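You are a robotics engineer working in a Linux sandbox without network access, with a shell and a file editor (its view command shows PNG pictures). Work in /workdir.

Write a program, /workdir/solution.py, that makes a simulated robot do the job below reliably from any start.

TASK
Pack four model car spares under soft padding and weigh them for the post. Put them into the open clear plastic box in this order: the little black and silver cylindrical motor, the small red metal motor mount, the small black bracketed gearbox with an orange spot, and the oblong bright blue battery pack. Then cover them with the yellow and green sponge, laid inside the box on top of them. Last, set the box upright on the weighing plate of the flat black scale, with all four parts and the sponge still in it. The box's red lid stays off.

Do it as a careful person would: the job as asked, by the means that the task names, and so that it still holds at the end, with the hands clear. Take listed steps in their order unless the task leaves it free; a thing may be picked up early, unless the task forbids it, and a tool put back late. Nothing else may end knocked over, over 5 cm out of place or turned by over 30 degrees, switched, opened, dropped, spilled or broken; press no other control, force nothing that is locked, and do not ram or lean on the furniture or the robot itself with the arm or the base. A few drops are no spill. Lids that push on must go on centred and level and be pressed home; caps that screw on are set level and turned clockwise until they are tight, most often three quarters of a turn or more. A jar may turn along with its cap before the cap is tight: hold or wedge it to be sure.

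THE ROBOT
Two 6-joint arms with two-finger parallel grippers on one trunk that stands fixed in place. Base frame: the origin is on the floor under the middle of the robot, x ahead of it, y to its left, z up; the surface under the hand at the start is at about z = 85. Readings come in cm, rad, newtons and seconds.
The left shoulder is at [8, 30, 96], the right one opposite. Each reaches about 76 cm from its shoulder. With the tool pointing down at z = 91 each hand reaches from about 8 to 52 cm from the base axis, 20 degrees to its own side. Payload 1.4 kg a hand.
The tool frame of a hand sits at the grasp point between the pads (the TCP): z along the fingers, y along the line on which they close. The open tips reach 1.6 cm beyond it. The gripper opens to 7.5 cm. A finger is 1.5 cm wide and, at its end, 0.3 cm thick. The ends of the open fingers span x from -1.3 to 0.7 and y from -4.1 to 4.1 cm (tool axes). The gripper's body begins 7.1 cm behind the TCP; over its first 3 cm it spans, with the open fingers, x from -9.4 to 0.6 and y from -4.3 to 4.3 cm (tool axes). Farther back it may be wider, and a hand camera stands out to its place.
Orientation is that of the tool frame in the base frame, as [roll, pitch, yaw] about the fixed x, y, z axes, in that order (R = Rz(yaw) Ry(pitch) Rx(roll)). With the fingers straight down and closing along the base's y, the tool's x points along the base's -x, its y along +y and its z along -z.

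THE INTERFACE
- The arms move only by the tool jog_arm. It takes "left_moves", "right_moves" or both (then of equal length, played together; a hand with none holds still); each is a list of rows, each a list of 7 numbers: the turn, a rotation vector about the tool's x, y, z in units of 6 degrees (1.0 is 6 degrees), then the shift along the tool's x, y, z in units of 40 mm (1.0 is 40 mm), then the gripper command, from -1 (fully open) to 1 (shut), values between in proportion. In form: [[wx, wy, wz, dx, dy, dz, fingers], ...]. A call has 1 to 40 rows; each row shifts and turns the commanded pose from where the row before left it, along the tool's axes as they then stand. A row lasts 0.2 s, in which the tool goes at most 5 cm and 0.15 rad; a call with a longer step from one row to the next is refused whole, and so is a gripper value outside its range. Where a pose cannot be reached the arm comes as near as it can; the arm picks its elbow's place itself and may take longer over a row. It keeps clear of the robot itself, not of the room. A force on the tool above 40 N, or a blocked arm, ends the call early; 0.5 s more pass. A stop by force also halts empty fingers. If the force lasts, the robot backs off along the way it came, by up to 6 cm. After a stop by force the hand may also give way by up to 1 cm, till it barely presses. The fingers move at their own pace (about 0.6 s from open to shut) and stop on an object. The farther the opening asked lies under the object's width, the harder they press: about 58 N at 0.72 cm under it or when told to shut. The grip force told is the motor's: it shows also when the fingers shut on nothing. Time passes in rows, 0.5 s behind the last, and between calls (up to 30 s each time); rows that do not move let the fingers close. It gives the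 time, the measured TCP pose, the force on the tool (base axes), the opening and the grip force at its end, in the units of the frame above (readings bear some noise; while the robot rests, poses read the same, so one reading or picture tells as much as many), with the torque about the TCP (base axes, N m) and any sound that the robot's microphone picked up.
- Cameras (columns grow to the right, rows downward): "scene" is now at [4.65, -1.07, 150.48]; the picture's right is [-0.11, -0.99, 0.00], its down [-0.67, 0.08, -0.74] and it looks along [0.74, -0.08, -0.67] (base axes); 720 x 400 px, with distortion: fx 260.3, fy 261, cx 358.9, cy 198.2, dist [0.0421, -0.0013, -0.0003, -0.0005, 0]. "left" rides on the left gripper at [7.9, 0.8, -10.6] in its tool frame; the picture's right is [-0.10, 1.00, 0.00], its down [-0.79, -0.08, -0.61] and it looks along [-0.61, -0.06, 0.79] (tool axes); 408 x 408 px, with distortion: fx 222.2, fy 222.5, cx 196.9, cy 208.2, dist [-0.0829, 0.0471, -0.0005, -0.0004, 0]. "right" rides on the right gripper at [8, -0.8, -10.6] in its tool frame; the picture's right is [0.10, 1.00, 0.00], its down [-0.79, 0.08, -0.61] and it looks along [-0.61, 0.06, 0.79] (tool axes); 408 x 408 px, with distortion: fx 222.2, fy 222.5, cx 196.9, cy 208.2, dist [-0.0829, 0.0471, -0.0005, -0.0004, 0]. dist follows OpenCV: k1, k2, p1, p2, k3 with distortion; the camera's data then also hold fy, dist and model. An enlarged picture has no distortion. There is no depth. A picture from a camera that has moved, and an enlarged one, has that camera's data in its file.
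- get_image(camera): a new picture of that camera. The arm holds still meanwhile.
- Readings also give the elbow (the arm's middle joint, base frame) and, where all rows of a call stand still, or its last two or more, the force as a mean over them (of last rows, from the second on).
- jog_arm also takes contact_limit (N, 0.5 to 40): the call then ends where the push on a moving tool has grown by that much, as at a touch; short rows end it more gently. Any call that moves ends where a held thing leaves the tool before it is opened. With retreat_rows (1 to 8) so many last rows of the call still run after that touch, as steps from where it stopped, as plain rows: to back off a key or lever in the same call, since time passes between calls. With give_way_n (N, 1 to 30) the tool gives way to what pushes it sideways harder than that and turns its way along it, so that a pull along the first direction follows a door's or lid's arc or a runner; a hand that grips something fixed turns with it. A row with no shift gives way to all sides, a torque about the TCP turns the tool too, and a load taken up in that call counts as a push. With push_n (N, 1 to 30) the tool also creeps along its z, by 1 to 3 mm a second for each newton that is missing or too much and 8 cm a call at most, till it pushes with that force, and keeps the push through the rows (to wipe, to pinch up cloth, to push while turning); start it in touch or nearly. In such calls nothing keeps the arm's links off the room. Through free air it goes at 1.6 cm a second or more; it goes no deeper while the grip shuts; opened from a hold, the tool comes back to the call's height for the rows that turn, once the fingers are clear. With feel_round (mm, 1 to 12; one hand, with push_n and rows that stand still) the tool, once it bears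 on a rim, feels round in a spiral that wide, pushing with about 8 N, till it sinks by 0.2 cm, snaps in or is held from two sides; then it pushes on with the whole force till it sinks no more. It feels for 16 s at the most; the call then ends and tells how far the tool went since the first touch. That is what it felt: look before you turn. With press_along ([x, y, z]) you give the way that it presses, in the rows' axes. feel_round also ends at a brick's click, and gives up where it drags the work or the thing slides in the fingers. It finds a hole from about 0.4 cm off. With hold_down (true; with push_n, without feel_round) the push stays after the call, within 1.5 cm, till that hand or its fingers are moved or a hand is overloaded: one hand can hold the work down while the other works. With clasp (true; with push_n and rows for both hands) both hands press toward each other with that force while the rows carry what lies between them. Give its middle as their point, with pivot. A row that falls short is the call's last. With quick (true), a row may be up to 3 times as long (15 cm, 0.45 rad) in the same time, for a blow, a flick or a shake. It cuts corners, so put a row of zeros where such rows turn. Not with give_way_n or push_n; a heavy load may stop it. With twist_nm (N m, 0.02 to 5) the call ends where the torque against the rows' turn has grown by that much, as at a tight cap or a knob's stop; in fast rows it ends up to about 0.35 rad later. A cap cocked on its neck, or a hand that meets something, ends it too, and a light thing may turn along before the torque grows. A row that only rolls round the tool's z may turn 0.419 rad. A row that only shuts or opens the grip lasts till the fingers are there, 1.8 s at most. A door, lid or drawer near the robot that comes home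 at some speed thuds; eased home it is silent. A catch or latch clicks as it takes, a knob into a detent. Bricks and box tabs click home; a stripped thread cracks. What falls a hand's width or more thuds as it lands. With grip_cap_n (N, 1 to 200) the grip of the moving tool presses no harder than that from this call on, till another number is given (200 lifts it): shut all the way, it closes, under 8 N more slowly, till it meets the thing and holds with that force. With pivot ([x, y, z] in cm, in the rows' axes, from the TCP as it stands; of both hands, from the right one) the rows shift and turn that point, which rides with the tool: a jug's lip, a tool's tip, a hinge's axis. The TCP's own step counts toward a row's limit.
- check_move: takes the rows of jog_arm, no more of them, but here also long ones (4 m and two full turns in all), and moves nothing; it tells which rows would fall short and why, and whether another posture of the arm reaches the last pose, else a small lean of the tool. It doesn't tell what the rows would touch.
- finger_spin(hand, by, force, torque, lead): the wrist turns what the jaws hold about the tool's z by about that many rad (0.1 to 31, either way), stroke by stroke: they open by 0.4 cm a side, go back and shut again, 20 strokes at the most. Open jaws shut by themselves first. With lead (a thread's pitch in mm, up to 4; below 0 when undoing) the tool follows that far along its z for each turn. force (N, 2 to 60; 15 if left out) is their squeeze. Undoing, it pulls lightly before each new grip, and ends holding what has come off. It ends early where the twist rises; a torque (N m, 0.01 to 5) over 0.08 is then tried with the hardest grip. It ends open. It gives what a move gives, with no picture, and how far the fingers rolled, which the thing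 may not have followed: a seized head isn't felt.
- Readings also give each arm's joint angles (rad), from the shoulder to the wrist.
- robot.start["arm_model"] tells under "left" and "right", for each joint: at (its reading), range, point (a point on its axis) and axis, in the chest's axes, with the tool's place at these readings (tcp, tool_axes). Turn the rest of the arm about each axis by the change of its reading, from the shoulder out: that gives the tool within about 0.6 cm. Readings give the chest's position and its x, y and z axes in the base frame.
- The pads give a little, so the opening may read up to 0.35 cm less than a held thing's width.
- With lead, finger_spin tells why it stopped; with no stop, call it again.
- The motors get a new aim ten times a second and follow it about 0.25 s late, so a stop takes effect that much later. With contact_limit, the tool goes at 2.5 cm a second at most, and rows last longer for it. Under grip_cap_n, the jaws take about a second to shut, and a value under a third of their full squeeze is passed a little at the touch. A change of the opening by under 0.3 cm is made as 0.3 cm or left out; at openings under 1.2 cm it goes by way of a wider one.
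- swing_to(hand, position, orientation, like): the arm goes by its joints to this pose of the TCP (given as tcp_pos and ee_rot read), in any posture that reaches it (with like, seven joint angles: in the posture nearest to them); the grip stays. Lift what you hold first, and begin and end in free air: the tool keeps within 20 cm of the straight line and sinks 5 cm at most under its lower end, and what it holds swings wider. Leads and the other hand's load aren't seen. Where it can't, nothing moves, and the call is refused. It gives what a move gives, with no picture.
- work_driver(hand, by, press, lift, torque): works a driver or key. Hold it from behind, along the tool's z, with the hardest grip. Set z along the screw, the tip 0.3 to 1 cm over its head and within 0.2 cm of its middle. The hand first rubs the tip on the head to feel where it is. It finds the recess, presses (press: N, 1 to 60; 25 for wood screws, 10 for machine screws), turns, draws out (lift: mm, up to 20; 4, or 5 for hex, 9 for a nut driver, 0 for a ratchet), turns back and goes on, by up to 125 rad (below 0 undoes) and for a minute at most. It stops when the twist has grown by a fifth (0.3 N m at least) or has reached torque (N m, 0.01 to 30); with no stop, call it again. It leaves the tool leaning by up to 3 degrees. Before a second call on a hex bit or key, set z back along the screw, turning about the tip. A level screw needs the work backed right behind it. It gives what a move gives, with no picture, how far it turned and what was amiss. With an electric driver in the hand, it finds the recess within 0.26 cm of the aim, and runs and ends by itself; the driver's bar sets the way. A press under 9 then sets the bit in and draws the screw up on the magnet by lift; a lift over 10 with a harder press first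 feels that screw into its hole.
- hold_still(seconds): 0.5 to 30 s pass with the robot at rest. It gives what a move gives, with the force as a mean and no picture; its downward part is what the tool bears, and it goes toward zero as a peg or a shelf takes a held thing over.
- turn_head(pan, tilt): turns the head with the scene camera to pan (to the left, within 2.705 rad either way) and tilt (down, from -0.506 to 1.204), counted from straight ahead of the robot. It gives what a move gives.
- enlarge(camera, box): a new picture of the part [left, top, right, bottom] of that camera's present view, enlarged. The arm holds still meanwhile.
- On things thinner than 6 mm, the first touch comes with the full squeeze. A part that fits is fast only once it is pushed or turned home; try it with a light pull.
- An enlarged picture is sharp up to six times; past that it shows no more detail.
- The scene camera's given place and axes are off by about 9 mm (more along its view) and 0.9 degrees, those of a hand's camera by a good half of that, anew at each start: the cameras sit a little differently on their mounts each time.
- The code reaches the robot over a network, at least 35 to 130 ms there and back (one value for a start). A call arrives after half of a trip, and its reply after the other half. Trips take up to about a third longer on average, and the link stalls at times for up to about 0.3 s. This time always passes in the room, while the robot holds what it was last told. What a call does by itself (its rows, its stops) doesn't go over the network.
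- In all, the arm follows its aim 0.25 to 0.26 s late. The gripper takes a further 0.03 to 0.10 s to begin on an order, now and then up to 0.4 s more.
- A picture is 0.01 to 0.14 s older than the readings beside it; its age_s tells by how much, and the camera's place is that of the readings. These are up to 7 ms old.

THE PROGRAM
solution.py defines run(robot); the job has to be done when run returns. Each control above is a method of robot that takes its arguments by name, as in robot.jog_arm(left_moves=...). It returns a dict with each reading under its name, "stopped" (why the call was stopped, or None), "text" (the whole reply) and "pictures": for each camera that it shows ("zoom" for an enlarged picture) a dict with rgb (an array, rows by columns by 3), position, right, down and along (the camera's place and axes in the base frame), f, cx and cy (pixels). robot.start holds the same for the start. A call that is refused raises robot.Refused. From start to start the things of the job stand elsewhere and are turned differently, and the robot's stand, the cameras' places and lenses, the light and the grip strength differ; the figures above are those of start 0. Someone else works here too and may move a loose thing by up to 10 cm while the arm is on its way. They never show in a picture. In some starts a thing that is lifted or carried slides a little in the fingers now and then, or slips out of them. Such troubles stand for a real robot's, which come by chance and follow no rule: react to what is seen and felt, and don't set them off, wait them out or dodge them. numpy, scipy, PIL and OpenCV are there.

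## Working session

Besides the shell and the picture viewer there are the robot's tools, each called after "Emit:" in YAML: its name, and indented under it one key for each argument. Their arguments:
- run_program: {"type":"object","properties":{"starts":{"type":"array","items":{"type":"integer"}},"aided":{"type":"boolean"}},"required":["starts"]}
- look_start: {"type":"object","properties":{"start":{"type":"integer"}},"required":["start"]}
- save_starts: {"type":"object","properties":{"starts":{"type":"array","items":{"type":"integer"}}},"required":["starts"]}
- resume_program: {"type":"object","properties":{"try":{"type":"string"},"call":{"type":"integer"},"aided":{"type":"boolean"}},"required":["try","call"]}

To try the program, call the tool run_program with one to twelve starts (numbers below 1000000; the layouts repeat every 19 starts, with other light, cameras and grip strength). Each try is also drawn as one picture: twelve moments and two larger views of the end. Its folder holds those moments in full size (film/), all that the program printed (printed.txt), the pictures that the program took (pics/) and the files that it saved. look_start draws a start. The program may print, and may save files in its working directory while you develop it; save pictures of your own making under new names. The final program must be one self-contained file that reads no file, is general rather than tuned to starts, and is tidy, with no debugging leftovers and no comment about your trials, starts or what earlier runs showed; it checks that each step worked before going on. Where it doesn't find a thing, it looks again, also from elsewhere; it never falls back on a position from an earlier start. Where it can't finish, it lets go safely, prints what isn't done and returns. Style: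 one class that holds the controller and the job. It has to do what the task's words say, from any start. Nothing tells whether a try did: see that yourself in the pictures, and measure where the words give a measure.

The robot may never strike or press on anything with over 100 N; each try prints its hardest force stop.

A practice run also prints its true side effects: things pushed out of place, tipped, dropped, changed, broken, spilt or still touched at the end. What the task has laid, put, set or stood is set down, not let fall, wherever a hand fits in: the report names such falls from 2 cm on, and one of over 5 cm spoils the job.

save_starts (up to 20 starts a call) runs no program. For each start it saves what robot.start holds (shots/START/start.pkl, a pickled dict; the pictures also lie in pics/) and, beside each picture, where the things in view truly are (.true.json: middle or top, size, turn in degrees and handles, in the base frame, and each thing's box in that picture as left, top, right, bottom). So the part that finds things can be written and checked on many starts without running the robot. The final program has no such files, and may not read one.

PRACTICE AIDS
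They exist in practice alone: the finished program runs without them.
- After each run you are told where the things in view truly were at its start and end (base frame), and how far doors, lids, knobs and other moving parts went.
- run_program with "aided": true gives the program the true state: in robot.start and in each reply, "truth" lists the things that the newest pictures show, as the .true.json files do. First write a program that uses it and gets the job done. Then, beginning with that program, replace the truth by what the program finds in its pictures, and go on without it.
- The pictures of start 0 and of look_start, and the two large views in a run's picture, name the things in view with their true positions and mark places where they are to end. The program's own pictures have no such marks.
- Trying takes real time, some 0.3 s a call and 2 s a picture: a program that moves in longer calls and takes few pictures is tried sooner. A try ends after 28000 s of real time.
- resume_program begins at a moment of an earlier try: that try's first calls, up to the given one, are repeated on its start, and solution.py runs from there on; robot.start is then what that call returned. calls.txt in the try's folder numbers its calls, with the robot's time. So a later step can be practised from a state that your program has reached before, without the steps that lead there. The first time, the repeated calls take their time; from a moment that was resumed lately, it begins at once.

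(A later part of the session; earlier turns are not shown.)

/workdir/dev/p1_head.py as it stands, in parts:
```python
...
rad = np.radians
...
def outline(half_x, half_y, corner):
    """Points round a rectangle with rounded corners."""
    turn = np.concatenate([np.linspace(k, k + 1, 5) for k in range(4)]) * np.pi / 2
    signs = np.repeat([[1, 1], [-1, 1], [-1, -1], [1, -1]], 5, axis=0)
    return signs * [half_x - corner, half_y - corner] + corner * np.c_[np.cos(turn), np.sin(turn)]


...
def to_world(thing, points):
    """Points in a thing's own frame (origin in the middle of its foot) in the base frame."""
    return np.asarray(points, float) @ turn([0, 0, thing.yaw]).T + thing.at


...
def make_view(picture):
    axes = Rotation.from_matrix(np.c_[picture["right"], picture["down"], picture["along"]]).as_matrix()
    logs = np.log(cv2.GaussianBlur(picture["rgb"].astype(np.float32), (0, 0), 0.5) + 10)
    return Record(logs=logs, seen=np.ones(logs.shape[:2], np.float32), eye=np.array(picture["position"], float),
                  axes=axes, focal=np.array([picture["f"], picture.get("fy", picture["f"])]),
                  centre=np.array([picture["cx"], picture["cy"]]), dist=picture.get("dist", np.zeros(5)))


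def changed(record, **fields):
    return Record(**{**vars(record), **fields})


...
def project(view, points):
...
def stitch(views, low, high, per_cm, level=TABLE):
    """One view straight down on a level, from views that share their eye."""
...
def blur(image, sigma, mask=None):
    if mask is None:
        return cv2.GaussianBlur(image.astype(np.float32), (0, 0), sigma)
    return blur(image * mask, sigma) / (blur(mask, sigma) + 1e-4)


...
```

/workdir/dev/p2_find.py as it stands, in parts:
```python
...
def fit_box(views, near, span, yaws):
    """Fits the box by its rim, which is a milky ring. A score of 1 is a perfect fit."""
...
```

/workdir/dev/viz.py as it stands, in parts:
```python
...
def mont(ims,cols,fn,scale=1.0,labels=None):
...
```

View /workdir/runs/006_start2/film.png

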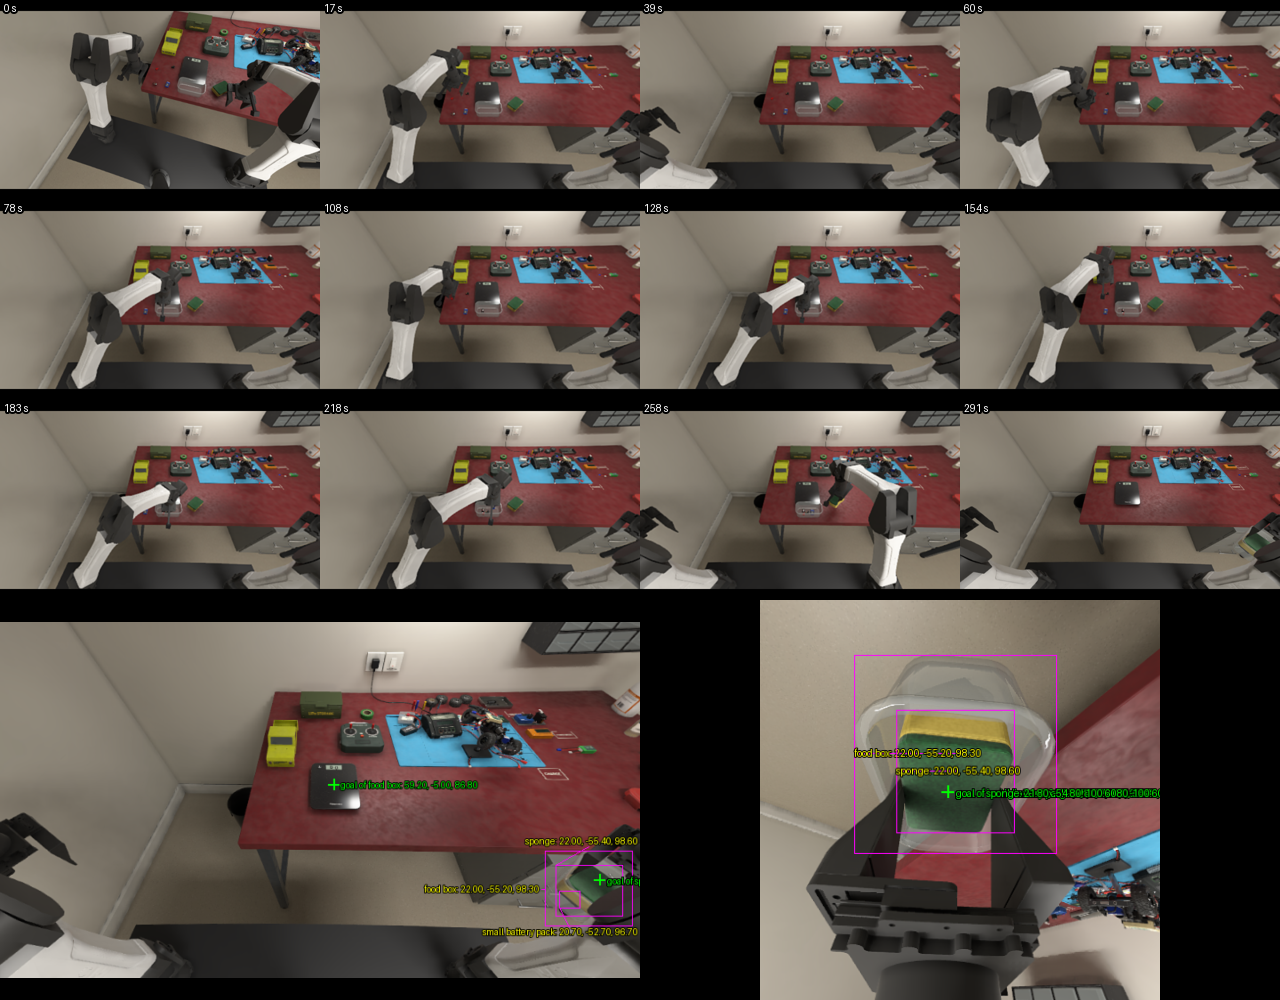

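```bash
cd /workdir/runs/006_start2; wc dev.log; sed -n '/head \[/,/TRANSFER mount/p' dev.log | cut -c1-230; echo ......; sed -n '/TRANSFER sponge/,$p' dev.log | cut -c1-200 | grep -v "^ *[0-9.]* *pic" | head -90
```

```text
  349  4743 28510 dev.log
  39.3 head [-0.25 -0.25  0.65] [ 0.42 -0.25  0.47] [(array([-0.22, -0.8 ,  0.9 ]), array([ 0.4,  0.1, -0.4]), array([2.74, 1.54, 3.03])), (array([ 0.42,  0.23, -0.6 ]), array([-0.34,  0.27, -0.06]), array([-1.15,  0.62, -4.19]))]
  39.3 TRANSFER motor
  39.3     pic 6 zoom100
  39.3     fit_box 14 -> (44.92,-5.33,85.0 y-91 s0.49) 0.3s
  39.3     find_scale -> (60.32,-5.11,85.0 y0 s0.74) 0.4s
  39.3     find_sponge -> (50.81,-23.18,85.0 y136 s0.80) 0.1s
  39.3     pic 7 zoom25
  39.3     fit_part battery -> (45.17,8.70,85.0 y174 s0.95 sh0.26) 0.1s
  39.3     pic 8 zoom25
  39.3     fit_part mount -> (55.67,18.93,85.0 y-100 s0.76 sh0.00) 0.1s
  39.3     pic 9 zoom25
  39.3     fit_part motor -> (60.05,8.88,85.0 y-166 s0.64 sh0.02) 0.1s
  39.3     fit_part gearbox -> (60.30,8.88,85.0 y106 s0.69 sh0.01) 0.1s
  39.3     pic 10 zoom25
  39.3     fit_part motor -> (43.38,16.20,85.0 y8 s0.69 sh0.30) 0.1s
  39.3     fit_part gearbox -> (43.38,16.35,85.0 y-80 s0.60 sh0.31) 0.1s
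  39.3   survey box:(44.92,-5.33,85.0 y-91 s0.49) scale:(60.32,-5.11,85.0 y0 s0.74) sponge:(50.81,-23.18,85.0 y136 s0.80) motor:(43.38,16.20,85.0 y8 s0.69 sh0.30) gearbox:(60.30,8.88,85.0 y106 s0.69 sh0.01) battery:(45.17,8.70,85.
        truth mot(43.10,16.80,85.80 y4) mou(55.80,19.70,85.50 y-108) gea(60.40,9.40,85.60 y109) bat(45.00,9.30,85.50 y174) spo(50.80,-23.10,86.60 y0) box(45.00,-5.00,88.00 y-90) sca(61.00,-5.00,85.90 y90)
  39.3     pic 11 zoom33
  39.3     plan_transfer motor -> <cost 0.0 [43.30 16.74 86.81 | 278 25 0] left> 0.4s
  39.3 PICK motor <cost 0.0 [43.30 16.74 86.81 | 278 25 0] left>
  48.1   move l [43.03 18.70 97.50 | 278 25 0] err [-0.02  0.19  0.33] [ 0.7 -0.2  0.5] w3.81 F [-6.  1. -3.] 
  49.1   move l [43.03 18.70 94.61 | 278 25 0] err [0.13 0.05 0.41] [0.  0.  0.5] w3.81 F [ 3. -0.  2.] 
  49.1     register -> <n114 rot [ 0.17 -0.31 -0.26] shift [-0.16 -0.46  0.04]> 0.5s
  49.1     pic 12 lookl
  49.1     bias [ 0.24 -0.36 -0.36] [2.61 1.72 3.36] mot(43.10,16.80,85.80 y4) mou(55.80,19.70,85.50 y-108) gea(60.40,9.40,85.60 y109) bat(45.00,9.30,85.50 y174) spo(50.80,-23.10,86.60 y0) box(45.00,-5.00,88.00 y-90) sca(61.00,-5.
  49.1     fit_part motor -> (43.23,16.30,85.0 y2 s0.53 sh0.53) 0.0s
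  49.1 DESCEND left [43.21 16.84 86.81 | 272 25 0] [2.80,1.40,0]
  52.5   move l [43.18 17.55 89.61 | 272 25 0] err [ 0.08 -0.17  0.03] [-0.5  0.1  0.1] w3.81 F [0. 0. 2.] 
  53.7   move l [43.20 17.20 88.21 | 272 25 0] err [0.04 0.03 0.02] [-0.4  0.1  0.1] w3.81 F [0. 1. 1.] 
  54.9   move l [43.21 16.84 86.81 | 272 25 0] err [ 0.04 -0.11 -0.04] [ 0.2  0.2 -0. ] w3.81 F [0. 0. 2.] 
  54.9 descend -> True
  57.3   fingers 0.0 {'grip_cap_n': 25.0} -> w1.54 grip 24.2 pose [43.16 16.74 86.70 | -88 25 -0] F [-1.  0.  2.] 
  58.7   fingers 0.0 {} -> w1.54 grip 24.0 pose [43.16 16.74 86.70 | -88 25 -0] F [ 0. -0.  3.] 
  60.5   move l [43.14 18.82 94.61 | 272 25 0] err [-0.35 -0.01 -1.38] [ 0.7 -0.5 -2. ] w1.54 F [-1. -0. -3.] 
  61.4   move l [43.14 18.82 94.61 | 272 25 0] err [ 0.03 -0.11  0.12] [-0.4  0.   0.3] w1.54 F [-6. -1. -3.] 
  61.4 pick -> True
  61.4 PUT left
  67.0   move l [43.84 -2.19 94.80 | -1 25 -0] err [0.17 0.15 1.06] [ 0.2  1.3 -1. ] w1.54 F [-5.  6. -2.] 
  67.7   move l [43.84 -2.19 94.80 | -1 25 -0] err [0.07 0.12 0.  ] [ 0.1 -0.3  0.3] w1.54 F [-1.  3. -2.] 
  67.7     register -> <n135 rot [-0.23 -0.03  0.06] shift [ 0.06  0.63 -0.18]> 0.4s
  67.7     pic 13 looklH
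  67.7     bias [ 0.3   0.27 -0.55] [2.46 1.61 3.24] mot(44.40,-1.00,93.70 y88) mou(55.80,19.70,85.50 y-108) gea(60.40,9.40,85.60 y109) bat(45.00,9.30,85.50 y174) spo(50.80,-23.10,86.60 y0) box(45.00,-5.00,88.00 y-90) sca(61.00,-5
  67.7     fit_box 2.00 -> (44.75,-5.33,85.0 y-89 s0.35) 0.0s
  67.7 DESCEND left [45.55 -2.21 87.00 | 1 25 -0] [3.50,1.50,0]
  70.5   move l [44.66 -2.22 90.50 | 1 25 -0] err [-0.08 -0.01  0.58] [ 0.   0.  -0.4] w1.54 F [-1.  2.  1.] 
  71.3   move l [44.66 -2.22 90.50 | 1 25 -0] err [ 0.01 -0.02 -0.06] [-0.2  0.2  0.3] w1.54 F [-2.  1.  1.] 
  72.7   move l [45.17 -2.22 88.50 | 1 25 -0] err [-0.18 -0.1   0.04] [0.1 0.1 0.3] w1.54 F [-1.  1.  1.] 
  74.0   move l [45.55 -2.21 87.00 | 1 25 -0] err [ 0.05 -0.18  0.06] [ 0.4  0.2 -0.2] w1.54 F [-4.  2.  2.] 
  74.0 descend -> True
  75.5   fingers 2.1 {} -> w2.14 grip 0.0 pose [45.64 -2.40 87.05 | 1 26 -0] F [-0. -1.  2.] 
  76.9   move l [44.79 -2.22 90.00 | 1 25 -0] err [ 0.01  0.4  -1.94] [-0.6 -1.5  1.2] w2.14 F [ 0. -1. -3.] 
  78.3   move l [43.56 -2.23 94.80 | 1 25 -0] err [-0.07  0.2   0.31] [ 0.2 -0.2 -0.2] w2.14 F [ 1.  2. -3.] 
  80.1   fingers 7.5 {} -> w7.49 grip 0.1 pose [43.51 -1.98 95.25 | 1 25 -0] F [-1.  0. -2.] 
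  80.1     register -> <n127 rot [-0.09 -0.01 -0.06] shift [-0.01  0.02 -0.06]> 0.4s
  80.1     pic 14 lookl
  80.1     bias [ 0.29  0.28 -0.61] [2.38 1.54 3.28] mot(45.60,-1.60,86.20 y83) mou(55.80,19.70,85.50 y-108) gea(60.40,9.40,85.60 y109) bat(45.00,9.30,85.50 y174) spo(50.80,-23.10,86.60 y0) box(45.00,-5.00,88.00 y-90) sca(61.00,-5
  80.1 put -> True
  80.1 PARK left
  81.3   move l [43.50 -1.97 97.50 | 1 25 -1] err [ 0.16 -0.19  1.32] [ 0.7  1.4 -1.6] w7.49 F [-6.  6. -3.] 
  87.7   move l [22.00 55.00 101.00 | 57 10 0] err [-0.18 -0.19  0.25] [0.1 0.3 1.2] w7.49 F [2. 1. 1.] 
  87.7 park -> None
  87.7 transfer -> None
  87.7 TRANSFER mount
......
 239.0 TRANSFER sponge
 239.0     fit_box 14 -> (44.58,-5.58,85.0 y-89 s0.49) 0.2s
 239.0     find_scale -> (60.38,-5.18,85.0 y0 s0.75) 0.3s
 239.0     find_sponge -> (50.82,-23.18,85.0 y135 s0.81) 0.1s
 239.0   survey box:(44.58,-5.58,85.0 y-89 s0.49) scale:(60.38,-5.18,85.0 y0 s0.75) sponge:(50.82,-23.18,85.0 y135 s0.81) 
        truth mot(45.60,-2.00,86.20 y87) mou(43.20,-2.20,85.90 y-90) gea(44.30,-4.50,86.00 y104) bat(44.40,-7.70,85.90 y176) spo(50.80,-23.10,86.60 y0) box(44.70,-5.30,88.00 y-89) sca(61.00,-5.00,85.9
 239.0     plan_transfer sponge -> <cost 2.7 [50.43 -22.79 88.46 | 315 25 0] right> 0.2s
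 239.0 PICK sponge <cost 2.7 [50.43 -22.79 88.46 | 315 25 0] right>
 244.3   move r [49.03 -21.40 97.50 | 315 25 0] err [-0.09  0.01  0.19] [-0.  -0.5  0.6] w7.49 F [ 1. -0. -0.] 
 245.1   move r [49.03 -21.40 96.26 | 315 25 0] err [-0.04  0.04 -0.01] [-0.2 -0.   0.1] w7.49 F [6. 1. 3.] 
 245.1     register -> <n181 rot [-0.93 -0.14 -0.16] shift [-0.   -0.35  0.03]> 0.6s
 245.1     bias [-0.35 -0.08 -0.02] [-1.04 -0.32 -4.24] mot(45.60,-2.00,86.20 y87) mou(43.20,-2.20,85.90 y-90) gea(44.30,-4.50,86.00 y104) bat(44.40,-7.70,85.90 y176) spo(50.80,-23.10,86.60 y0) box(44
 245.1     fit_part sponge -> (50.62,-23.08,85.0 y135 s0.88 sh0.01) 0.0s
 245.1 DESCEND right [50.23 -22.69 88.46 | 315 25 0] [2.80,1.40,0]
 248.4   move r [49.73 -22.19 91.26 | 315 25 0] err [0.04 0.17 0.36] [ 0.1  1.  -0.2] w7.49 F [-2.  0.  1.] 
 249.8   move r [49.98 -22.44 89.86 | 315 25 0] err [ 0.   -0.02  0.03] [-0.5  0.   0.3] w7.49 F [-1.  1.  2.] 
 250.9   move r [50.23 -22.69 88.46 | 315 25 0] err [-0.02  0.14  0.13] [0.1 0.1 0. ] w7.49 F [-0.  1.  1.] 
 250.9 descend -> True
 254.3   fingers 0.0 {'grip_cap_n': 8.0} -> w4.32 grip 5.0 pose [50.17 -22.57 88.29 | -45 25 -0] F [1. 0. 2.] 
 255.7   fingers 0.0 {} -> w4.32 grip 4.8 pose [50.17 -22.57 88.29 | -45 25 -0] F [-0. -0.  1.] 
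 257.1   move r [49.24 -21.71 93.96 | 315 25 0] err [-0.05 -0.32 -1.31] [ 0.6 -1.1 -1.4] w4.00 F [ 3.  0. -2.] 
 258.4   move r [49.24 -21.71 93.96 | 315 25 0] err [-0.04  0.1   0.13] [ 0.2 -0.  -0.1] w4.16 F [-3. -2. -3.] 
 258.4 PUT right
 259.1   move r [49.20 -21.61 96.02 | -45 25 -0] err [ 0.05 -0.06  0.03] [-0.2  0.1  0.2] w3.97 F [-1.  0. -2.] 
 267.1   move r [44.59 -7.56 96.02 | -269 20 -0] err [ 0.02 -0.16  0.97] [-0.2  0.1 -1.4] w3.97 F [-9. -4. -4.] 
 267.9   move r [44.59 -7.56 96.02 | -269 20 -0] err [ 0.01 -0.02  0.  ] [ 0.1 -0.1 -0.1] w3.97 F [1. 1. 1.] 
 267.9     register -> None 0.0s
 267.9     bias [-0.35 -0.08 -0.02] [-1.04 -0.32 -4.24] mot(45.60,-2.00,86.20 y87) mou(43.20,-2.20,85.90 y-90) gea(44.30,-4.50,86.00 y104) bat(44.40,-7.70,85.90 y176) spo(45.30,-6.40,93.90 y0) box(44.
 267.9     fit_box 2.00 -> (44.08,-5.42,85.0 y-90 s0.21) 0.0s
 267.9     fit_box 12 -> (34.33,4.42,85.0 y-89 s0.20) 0.2s
 267.9 DESCEND right [44.59 -6.43 90.52 | -269 20 -0] [3.50,1.50,0]
 269.6   move r [44.59 -7.15 94.02 | -269 20 -0] err [ 0.1  -0.04  0.17] [ 0.4 -0.1 -0.1] w3.97 F [ 4. -0.  3.] 
 271.1   move r [44.59 -6.74 92.02 | -269 20 -0] err [-0.13  0.04 -0.06] [ 0.5 -0.1  0.1] w3.97 F [-4. -3. -0.] 
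 272.2   move r [44.59 -6.43 90.52 | -269 20 -0] err [-0.13 -0.01  0.25] [-0.1  0.2  0.3] w3.97 F [1. 1. 3.] 
 273.0   move r [44.59 -6.43 90.52 | -269 20 -0] err [-0.12  0.03 -0.03] [-0.6  0.4  0.4] w3.97 F [-2. -1.  2.] 
 273.0 descend -> True
 274.6   fingers 6.3 {} -> w6.18 grip 0.1 pose [44.60 -6.24 90.38 | 91 20 -0] F [2. 1. 3.] 
 276.0   move r [44.59 -7.05 93.52 | -269 20 -0] err [-0.27  0.25 -0.78] [-0.  -0.4  0.8] w6.18 F [-1. -0.  0.] 
 277.1   move r [44.60 -8.02 98.32 | -269 20 -0] err [ 0.04 -0.17  0.07] [-0.2 -0.1 -0.3] w6.18 F [-8. -4. -4.] 
 283.3   fingers 7.5 {} -> w6.27 grip 0.0 pose [44.66 -8.20 98.40 | 91 20 -1] F [-1. -0. -0.] 
 283.3     register -> None 0.1s
 283.3     bias [-0.35 -0.08 -0.02] [-1.04 -0.32 -4.24] mot(46.00,-3.60,94.10 y87) mou(43.60,-4.00,93.80 y-89) gea(44.80,-6.20,94.00 y106) bat(45.00,-9.50,94.00 y177) spo(45.20,-6.90,96.40 y0) box(45.
 283.3 put -> True
 283.3 PARK right
 290.2   move r [22.00 -55.00 101.00 | -57 10 0] err [ 0.59 -0.07 -0.45] [ 0.6 -0.7  0.4] w6.27 F [ 3. -3.  0.] 
 290.9   move r [22.00 -55.00 101.00 | -57 10 0] err [-0.03  0.02 -0.03] [-0.3 -0.   0.2] w6.27 F [ 4. -6.  3.] 
 290.9 park -> None
 290.9 transfer -> None
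 290.9 TRANSFER box
 290.9     fit_box 14 -> (54.92,-1.75,85.0 y0 s0.27) 0.3s
 290.9     fit_box 32 -> (83.62,13.62,85.0 y-180 s0.29) 0.4s
 290.9     find_scale -> (60.47,-5.35,85.0 y0 s0.90) 0.3s
 290.9     find_sponge -> None 0.0s
 290.9   survey scale:(60.47,-5.35,85.0 y0 s0.90) 
        truth mot(22.90,-58.20,95.70 y-61) mou(24.70,-56.50,95.60 y123) gea(22.60,-55.30,96.10 y-42) bat(20.70,-52.70,96.70 y28) spo(22.00,-55.40,98.60 y0) box(22.00,-55.20,98.30 y124) sca(61.00,-5.00
 290.9 Traceback (most recent call last):
  File "solution.py", line 1138, in run
    try: p.run()
         ~~~~~^^
  File "solution.py", line 1050, in run
    self.transfer(steps[0])
    ~~~~~~~~~~~~~^^^^^^^^^^
  File "solution.py", line 1105, in g
    r = f(self, *a, **k)
  File "solution.py", line 1033, in transfer
    self.zoom(self.things["box"].at + 2 * UP, 33)
              ~~~~~~~~~~~^^^^^^^
KeyError: 'box'

 290.9 END cpu 35
```

```bash
cd /workdir/dev; cat > showpics.py <<'E'
import pickle,sys,glob,numpy as np,cv2
from viz import mont
def load(run): return pickle.load(open(glob.glob(f'/workdir/runs/{run}*/pics.pkl')[0],'rb'))
if __name__=='__main__':
    P=load(sys.argv[1]); sel=sys.argv[2]; cols=int(sys.argv[3]); sc=float(sys.argv[4])
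    idx=[int(a) for a in sel.split(',')] if sel[0].isdigit() else [i for i,p in enumerate(P) if p['tag'].startswith(sel)]
    mont([P[i]['picture']['rgb'] for i in idx],cols,sys.argv[5] if len(sys.argv)>5 else '/tmp/a.png',sc,[f"{i} {P[i]['tag']} {P[i]['step']}" for i in idx])
E
python showpics.py 006 look 5 0.75; python showpics.py 006 zoom33 3 0.6 /tmp/b.png; grep -E "register|fit_box 2|fit_part" ../runs/006_start2/dev.log | sed -n '10,70p' | cut -c1-110 | grep -v "^ *39.3"
```

```text
  49.1     register -> <n114 rot [ 0.17 -0.31 -0.26] shift [-0.16 -0.46  0.04]> 0.5s
  49.1     fit_part motor -> (43.23,16.30,85.0 y2 s0.53 sh0.53) 0.0s
  67.7     register -> <n135 rot [-0.23 -0.03  0.06] shift [ 0.06  0.63 -0.18]> 0.4s
  67.7     fit_box 2.00 -> (44.75,-5.33,85.0 y-89 s0.35) 0.0s
  80.1     register -> <n127 rot [-0.09 -0.01 -0.06] shift [-0.01  0.02 -0.06]> 0.4s
  87.7     fit_part mount -> (55.73,18.98,85.0 y-100 s0.76 sh0.00) 0.1s
 102.9     register -> <n134 rot [-0.14  0.11  0.17] shift [-0.47 -0.71  0.2 ]> 0.5s
 102.9     fit_part mount -> (55.68,19.03,85.0 y-102 s0.73 sh0.00) 0.0s
 121.2     register -> <n186 rot [ 0.15 -0.19  0.01] shift [ 0.43  0.79 -0.07]> 0.5s
 121.2     fit_box 2.00 -> (44.92,-5.33,85.0 y-91 s0.39) 0.0s
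 136.2     register -> <n162 rot [ 0.02 -0.11 -0.02] shift [-0.01 -0.01 -0.04]> 0.4s
 143.8     fit_part gearbox -> (60.38,8.86,85.0 y104 s0.69 sh0.02) 0.1s
 155.1     register -> <n130 rot [-0.07  0.02 -0.17] shift [-0.36 -0.42 -0.25]> 0.4s
 155.1     fit_part gearbox -> (60.48,8.86,85.0 y100 s0.65 sh0.02) 0.0s
 173.2     register -> <n106 rot [ 0.16  0.05 -0.12] shift [0.45 0.43 0.09]> 0.3s
 173.2     fit_box 2.00 -> (44.75,-5.33,85.0 y-89 s0.33) 0.0s
 186.1     register -> <n107 rot [-0.    0.22  0.07] shift [ 0.08  0.04 -0.02]> 0.3s
 193.9     fit_part battery -> (45.16,8.69,85.0 y174 s0.95 sh0.27) 0.1s
 203.2     register -> <n142 rot [-0.04 -0.27 -0.09] shift [-0.24 -0.45  0.14]> 0.5s
 203.2     fit_part battery -> (45.21,8.69,85.0 y170 s0.87 sh0.41) 0.0s
 219.0     register -> <n85 rot [ 0.24  0.02 -0.  ] shift [ 0.15  0.33 -0.22]> 0.3s
 219.0     fit_box 2.00 -> (44.75,-5.42,85.0 y-91 s0.32) 0.0s
 230.8     register -> <n64 rot [ 0.13 -0.22  0.25] shift [ 0.03  0.07 -0.08]> 0.3s
 245.1     register -> <n181 rot [-0.93 -0.14 -0.16] shift [-0.   -0.35  0.03]> 0.6s
 245.1     fit_part sponge -> (50.62,-23.08,85.0 y135 s0.88 sh0.01) 0.0s
 267.9     register -> None 0.0s
 267.9     fit_box 2.00 -> (44.08,-5.42,85.0 y-90 s0.21) 0.0s
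 283.3     register -> None 0.1s
```

View /tmp/a.png

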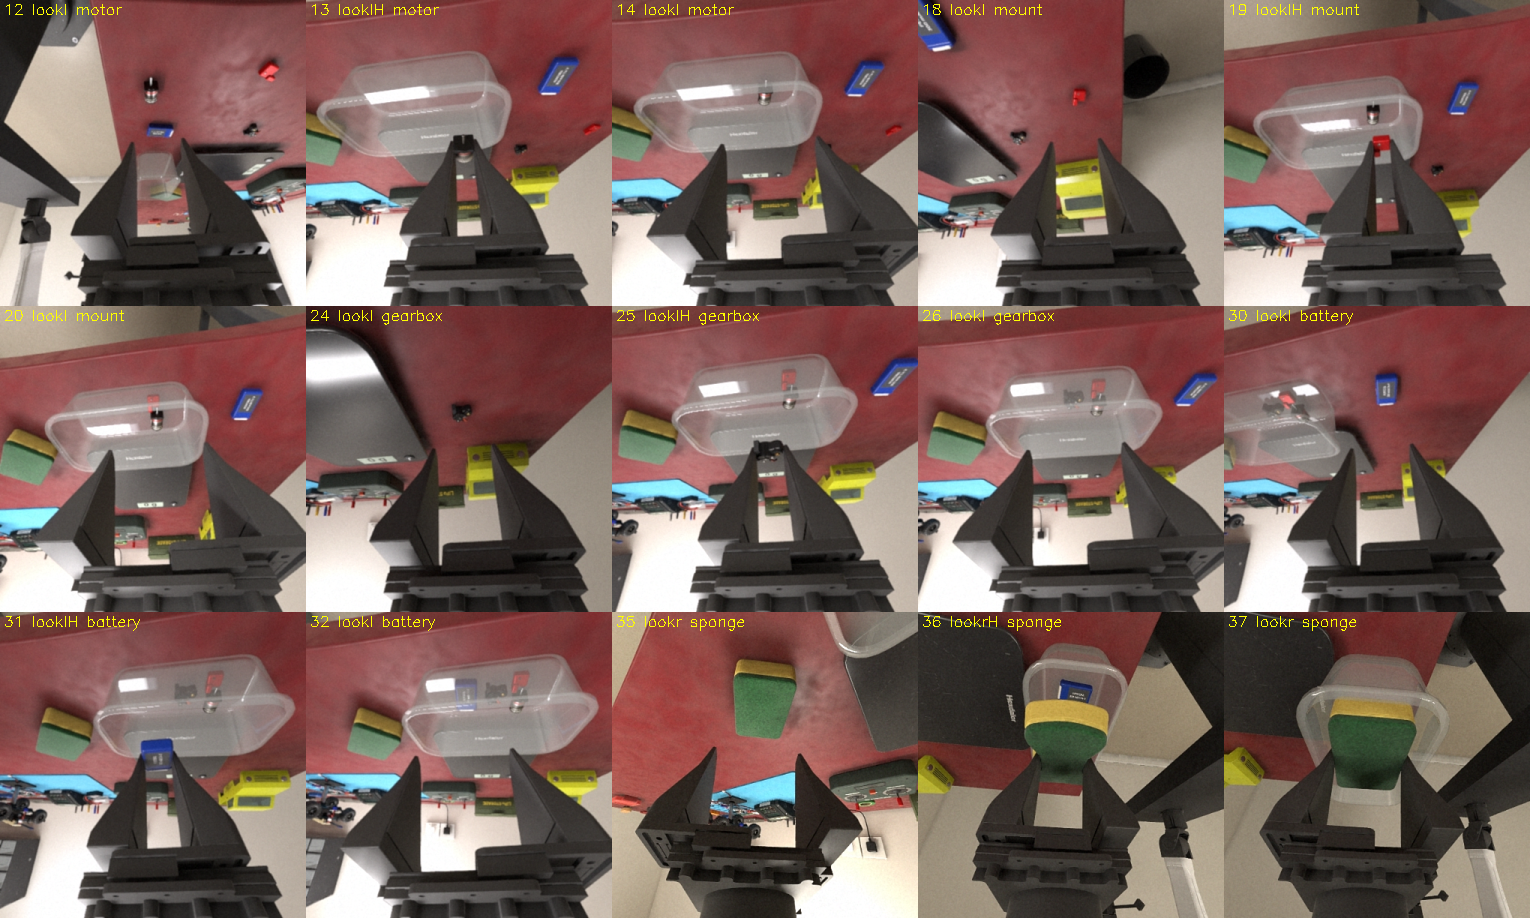

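View /tmp/b.png

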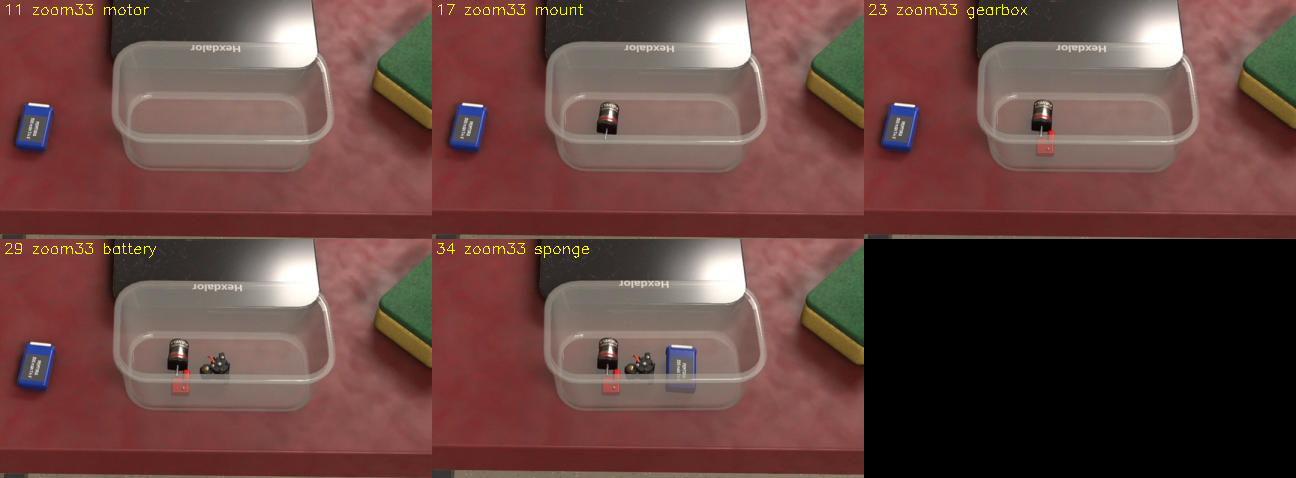

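```bash
cd /workdir/dev; cat > lib.py <<'E'
import pickle,glob,sys,time
exec(open('/workdir/dev/p1_head.py').read()+open('/workdir/dev/p2_find.py').read()+open('/workdir/dev/p3_plan.py').read())
from viz import mont
np.set_printoptions(suppress=True,precision=2,linewidth=200)
def load(run): return pickle.load(open(glob.glob(f'/workdir/runs/{run}*/pics.pkl')[0],'rb'))
def view_of(p):
    v=make_view(p['picture']); seen=np.unpackbits(p['seen'])[:v.seen.size].reshape(v.seen.shape).astype(np.float32)
    return changed(v,eye=p['eye'],axes=p['axes'],seen=seen)
def rgb(v): return (np.exp(v.logs)-10).clip(0,255).astype(np.uint8)
E
cat > t9.py <<'E'
exec(open('lib.py').read())
P=load('006'); ims=[]
for i in (13,19,31,36):
    p=P[i]; v=view_of(p); box=p['things']['box']; f=fit_box([v],box.at,2,box.yaw+rad(np.arange(-8,9,4)))
    s=stitch([v],box.at[:2]-11,box.at[:2]+11,16,91.0); milk=s.logs[...,1:].min(-1)
    ridge=np.clip((blur(milk,0.08*16,s.seen)-blur(milk,0.5*16,s.seen))/0.04,-1,1)*s.seen
    a=rgb(s); b=np.dstack([(ridge*127+128).astype(np.uint8)]*3)
    for d in (0.05,0.5):
        ring=project(s,to_world(f,np.insert(outline(8.1-d,4.5-d,2.6-d),2,6,axis=1)))
        for im in (b,): cv2.polylines(im,[(ring*16).astype(np.int32)],True,(255,0,0),1,shift=4)
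    ims+=[a,b]
mont(ims,4,'/tmp/a.png',1.0)
E
python t9.py
```

```text
(no output)
```

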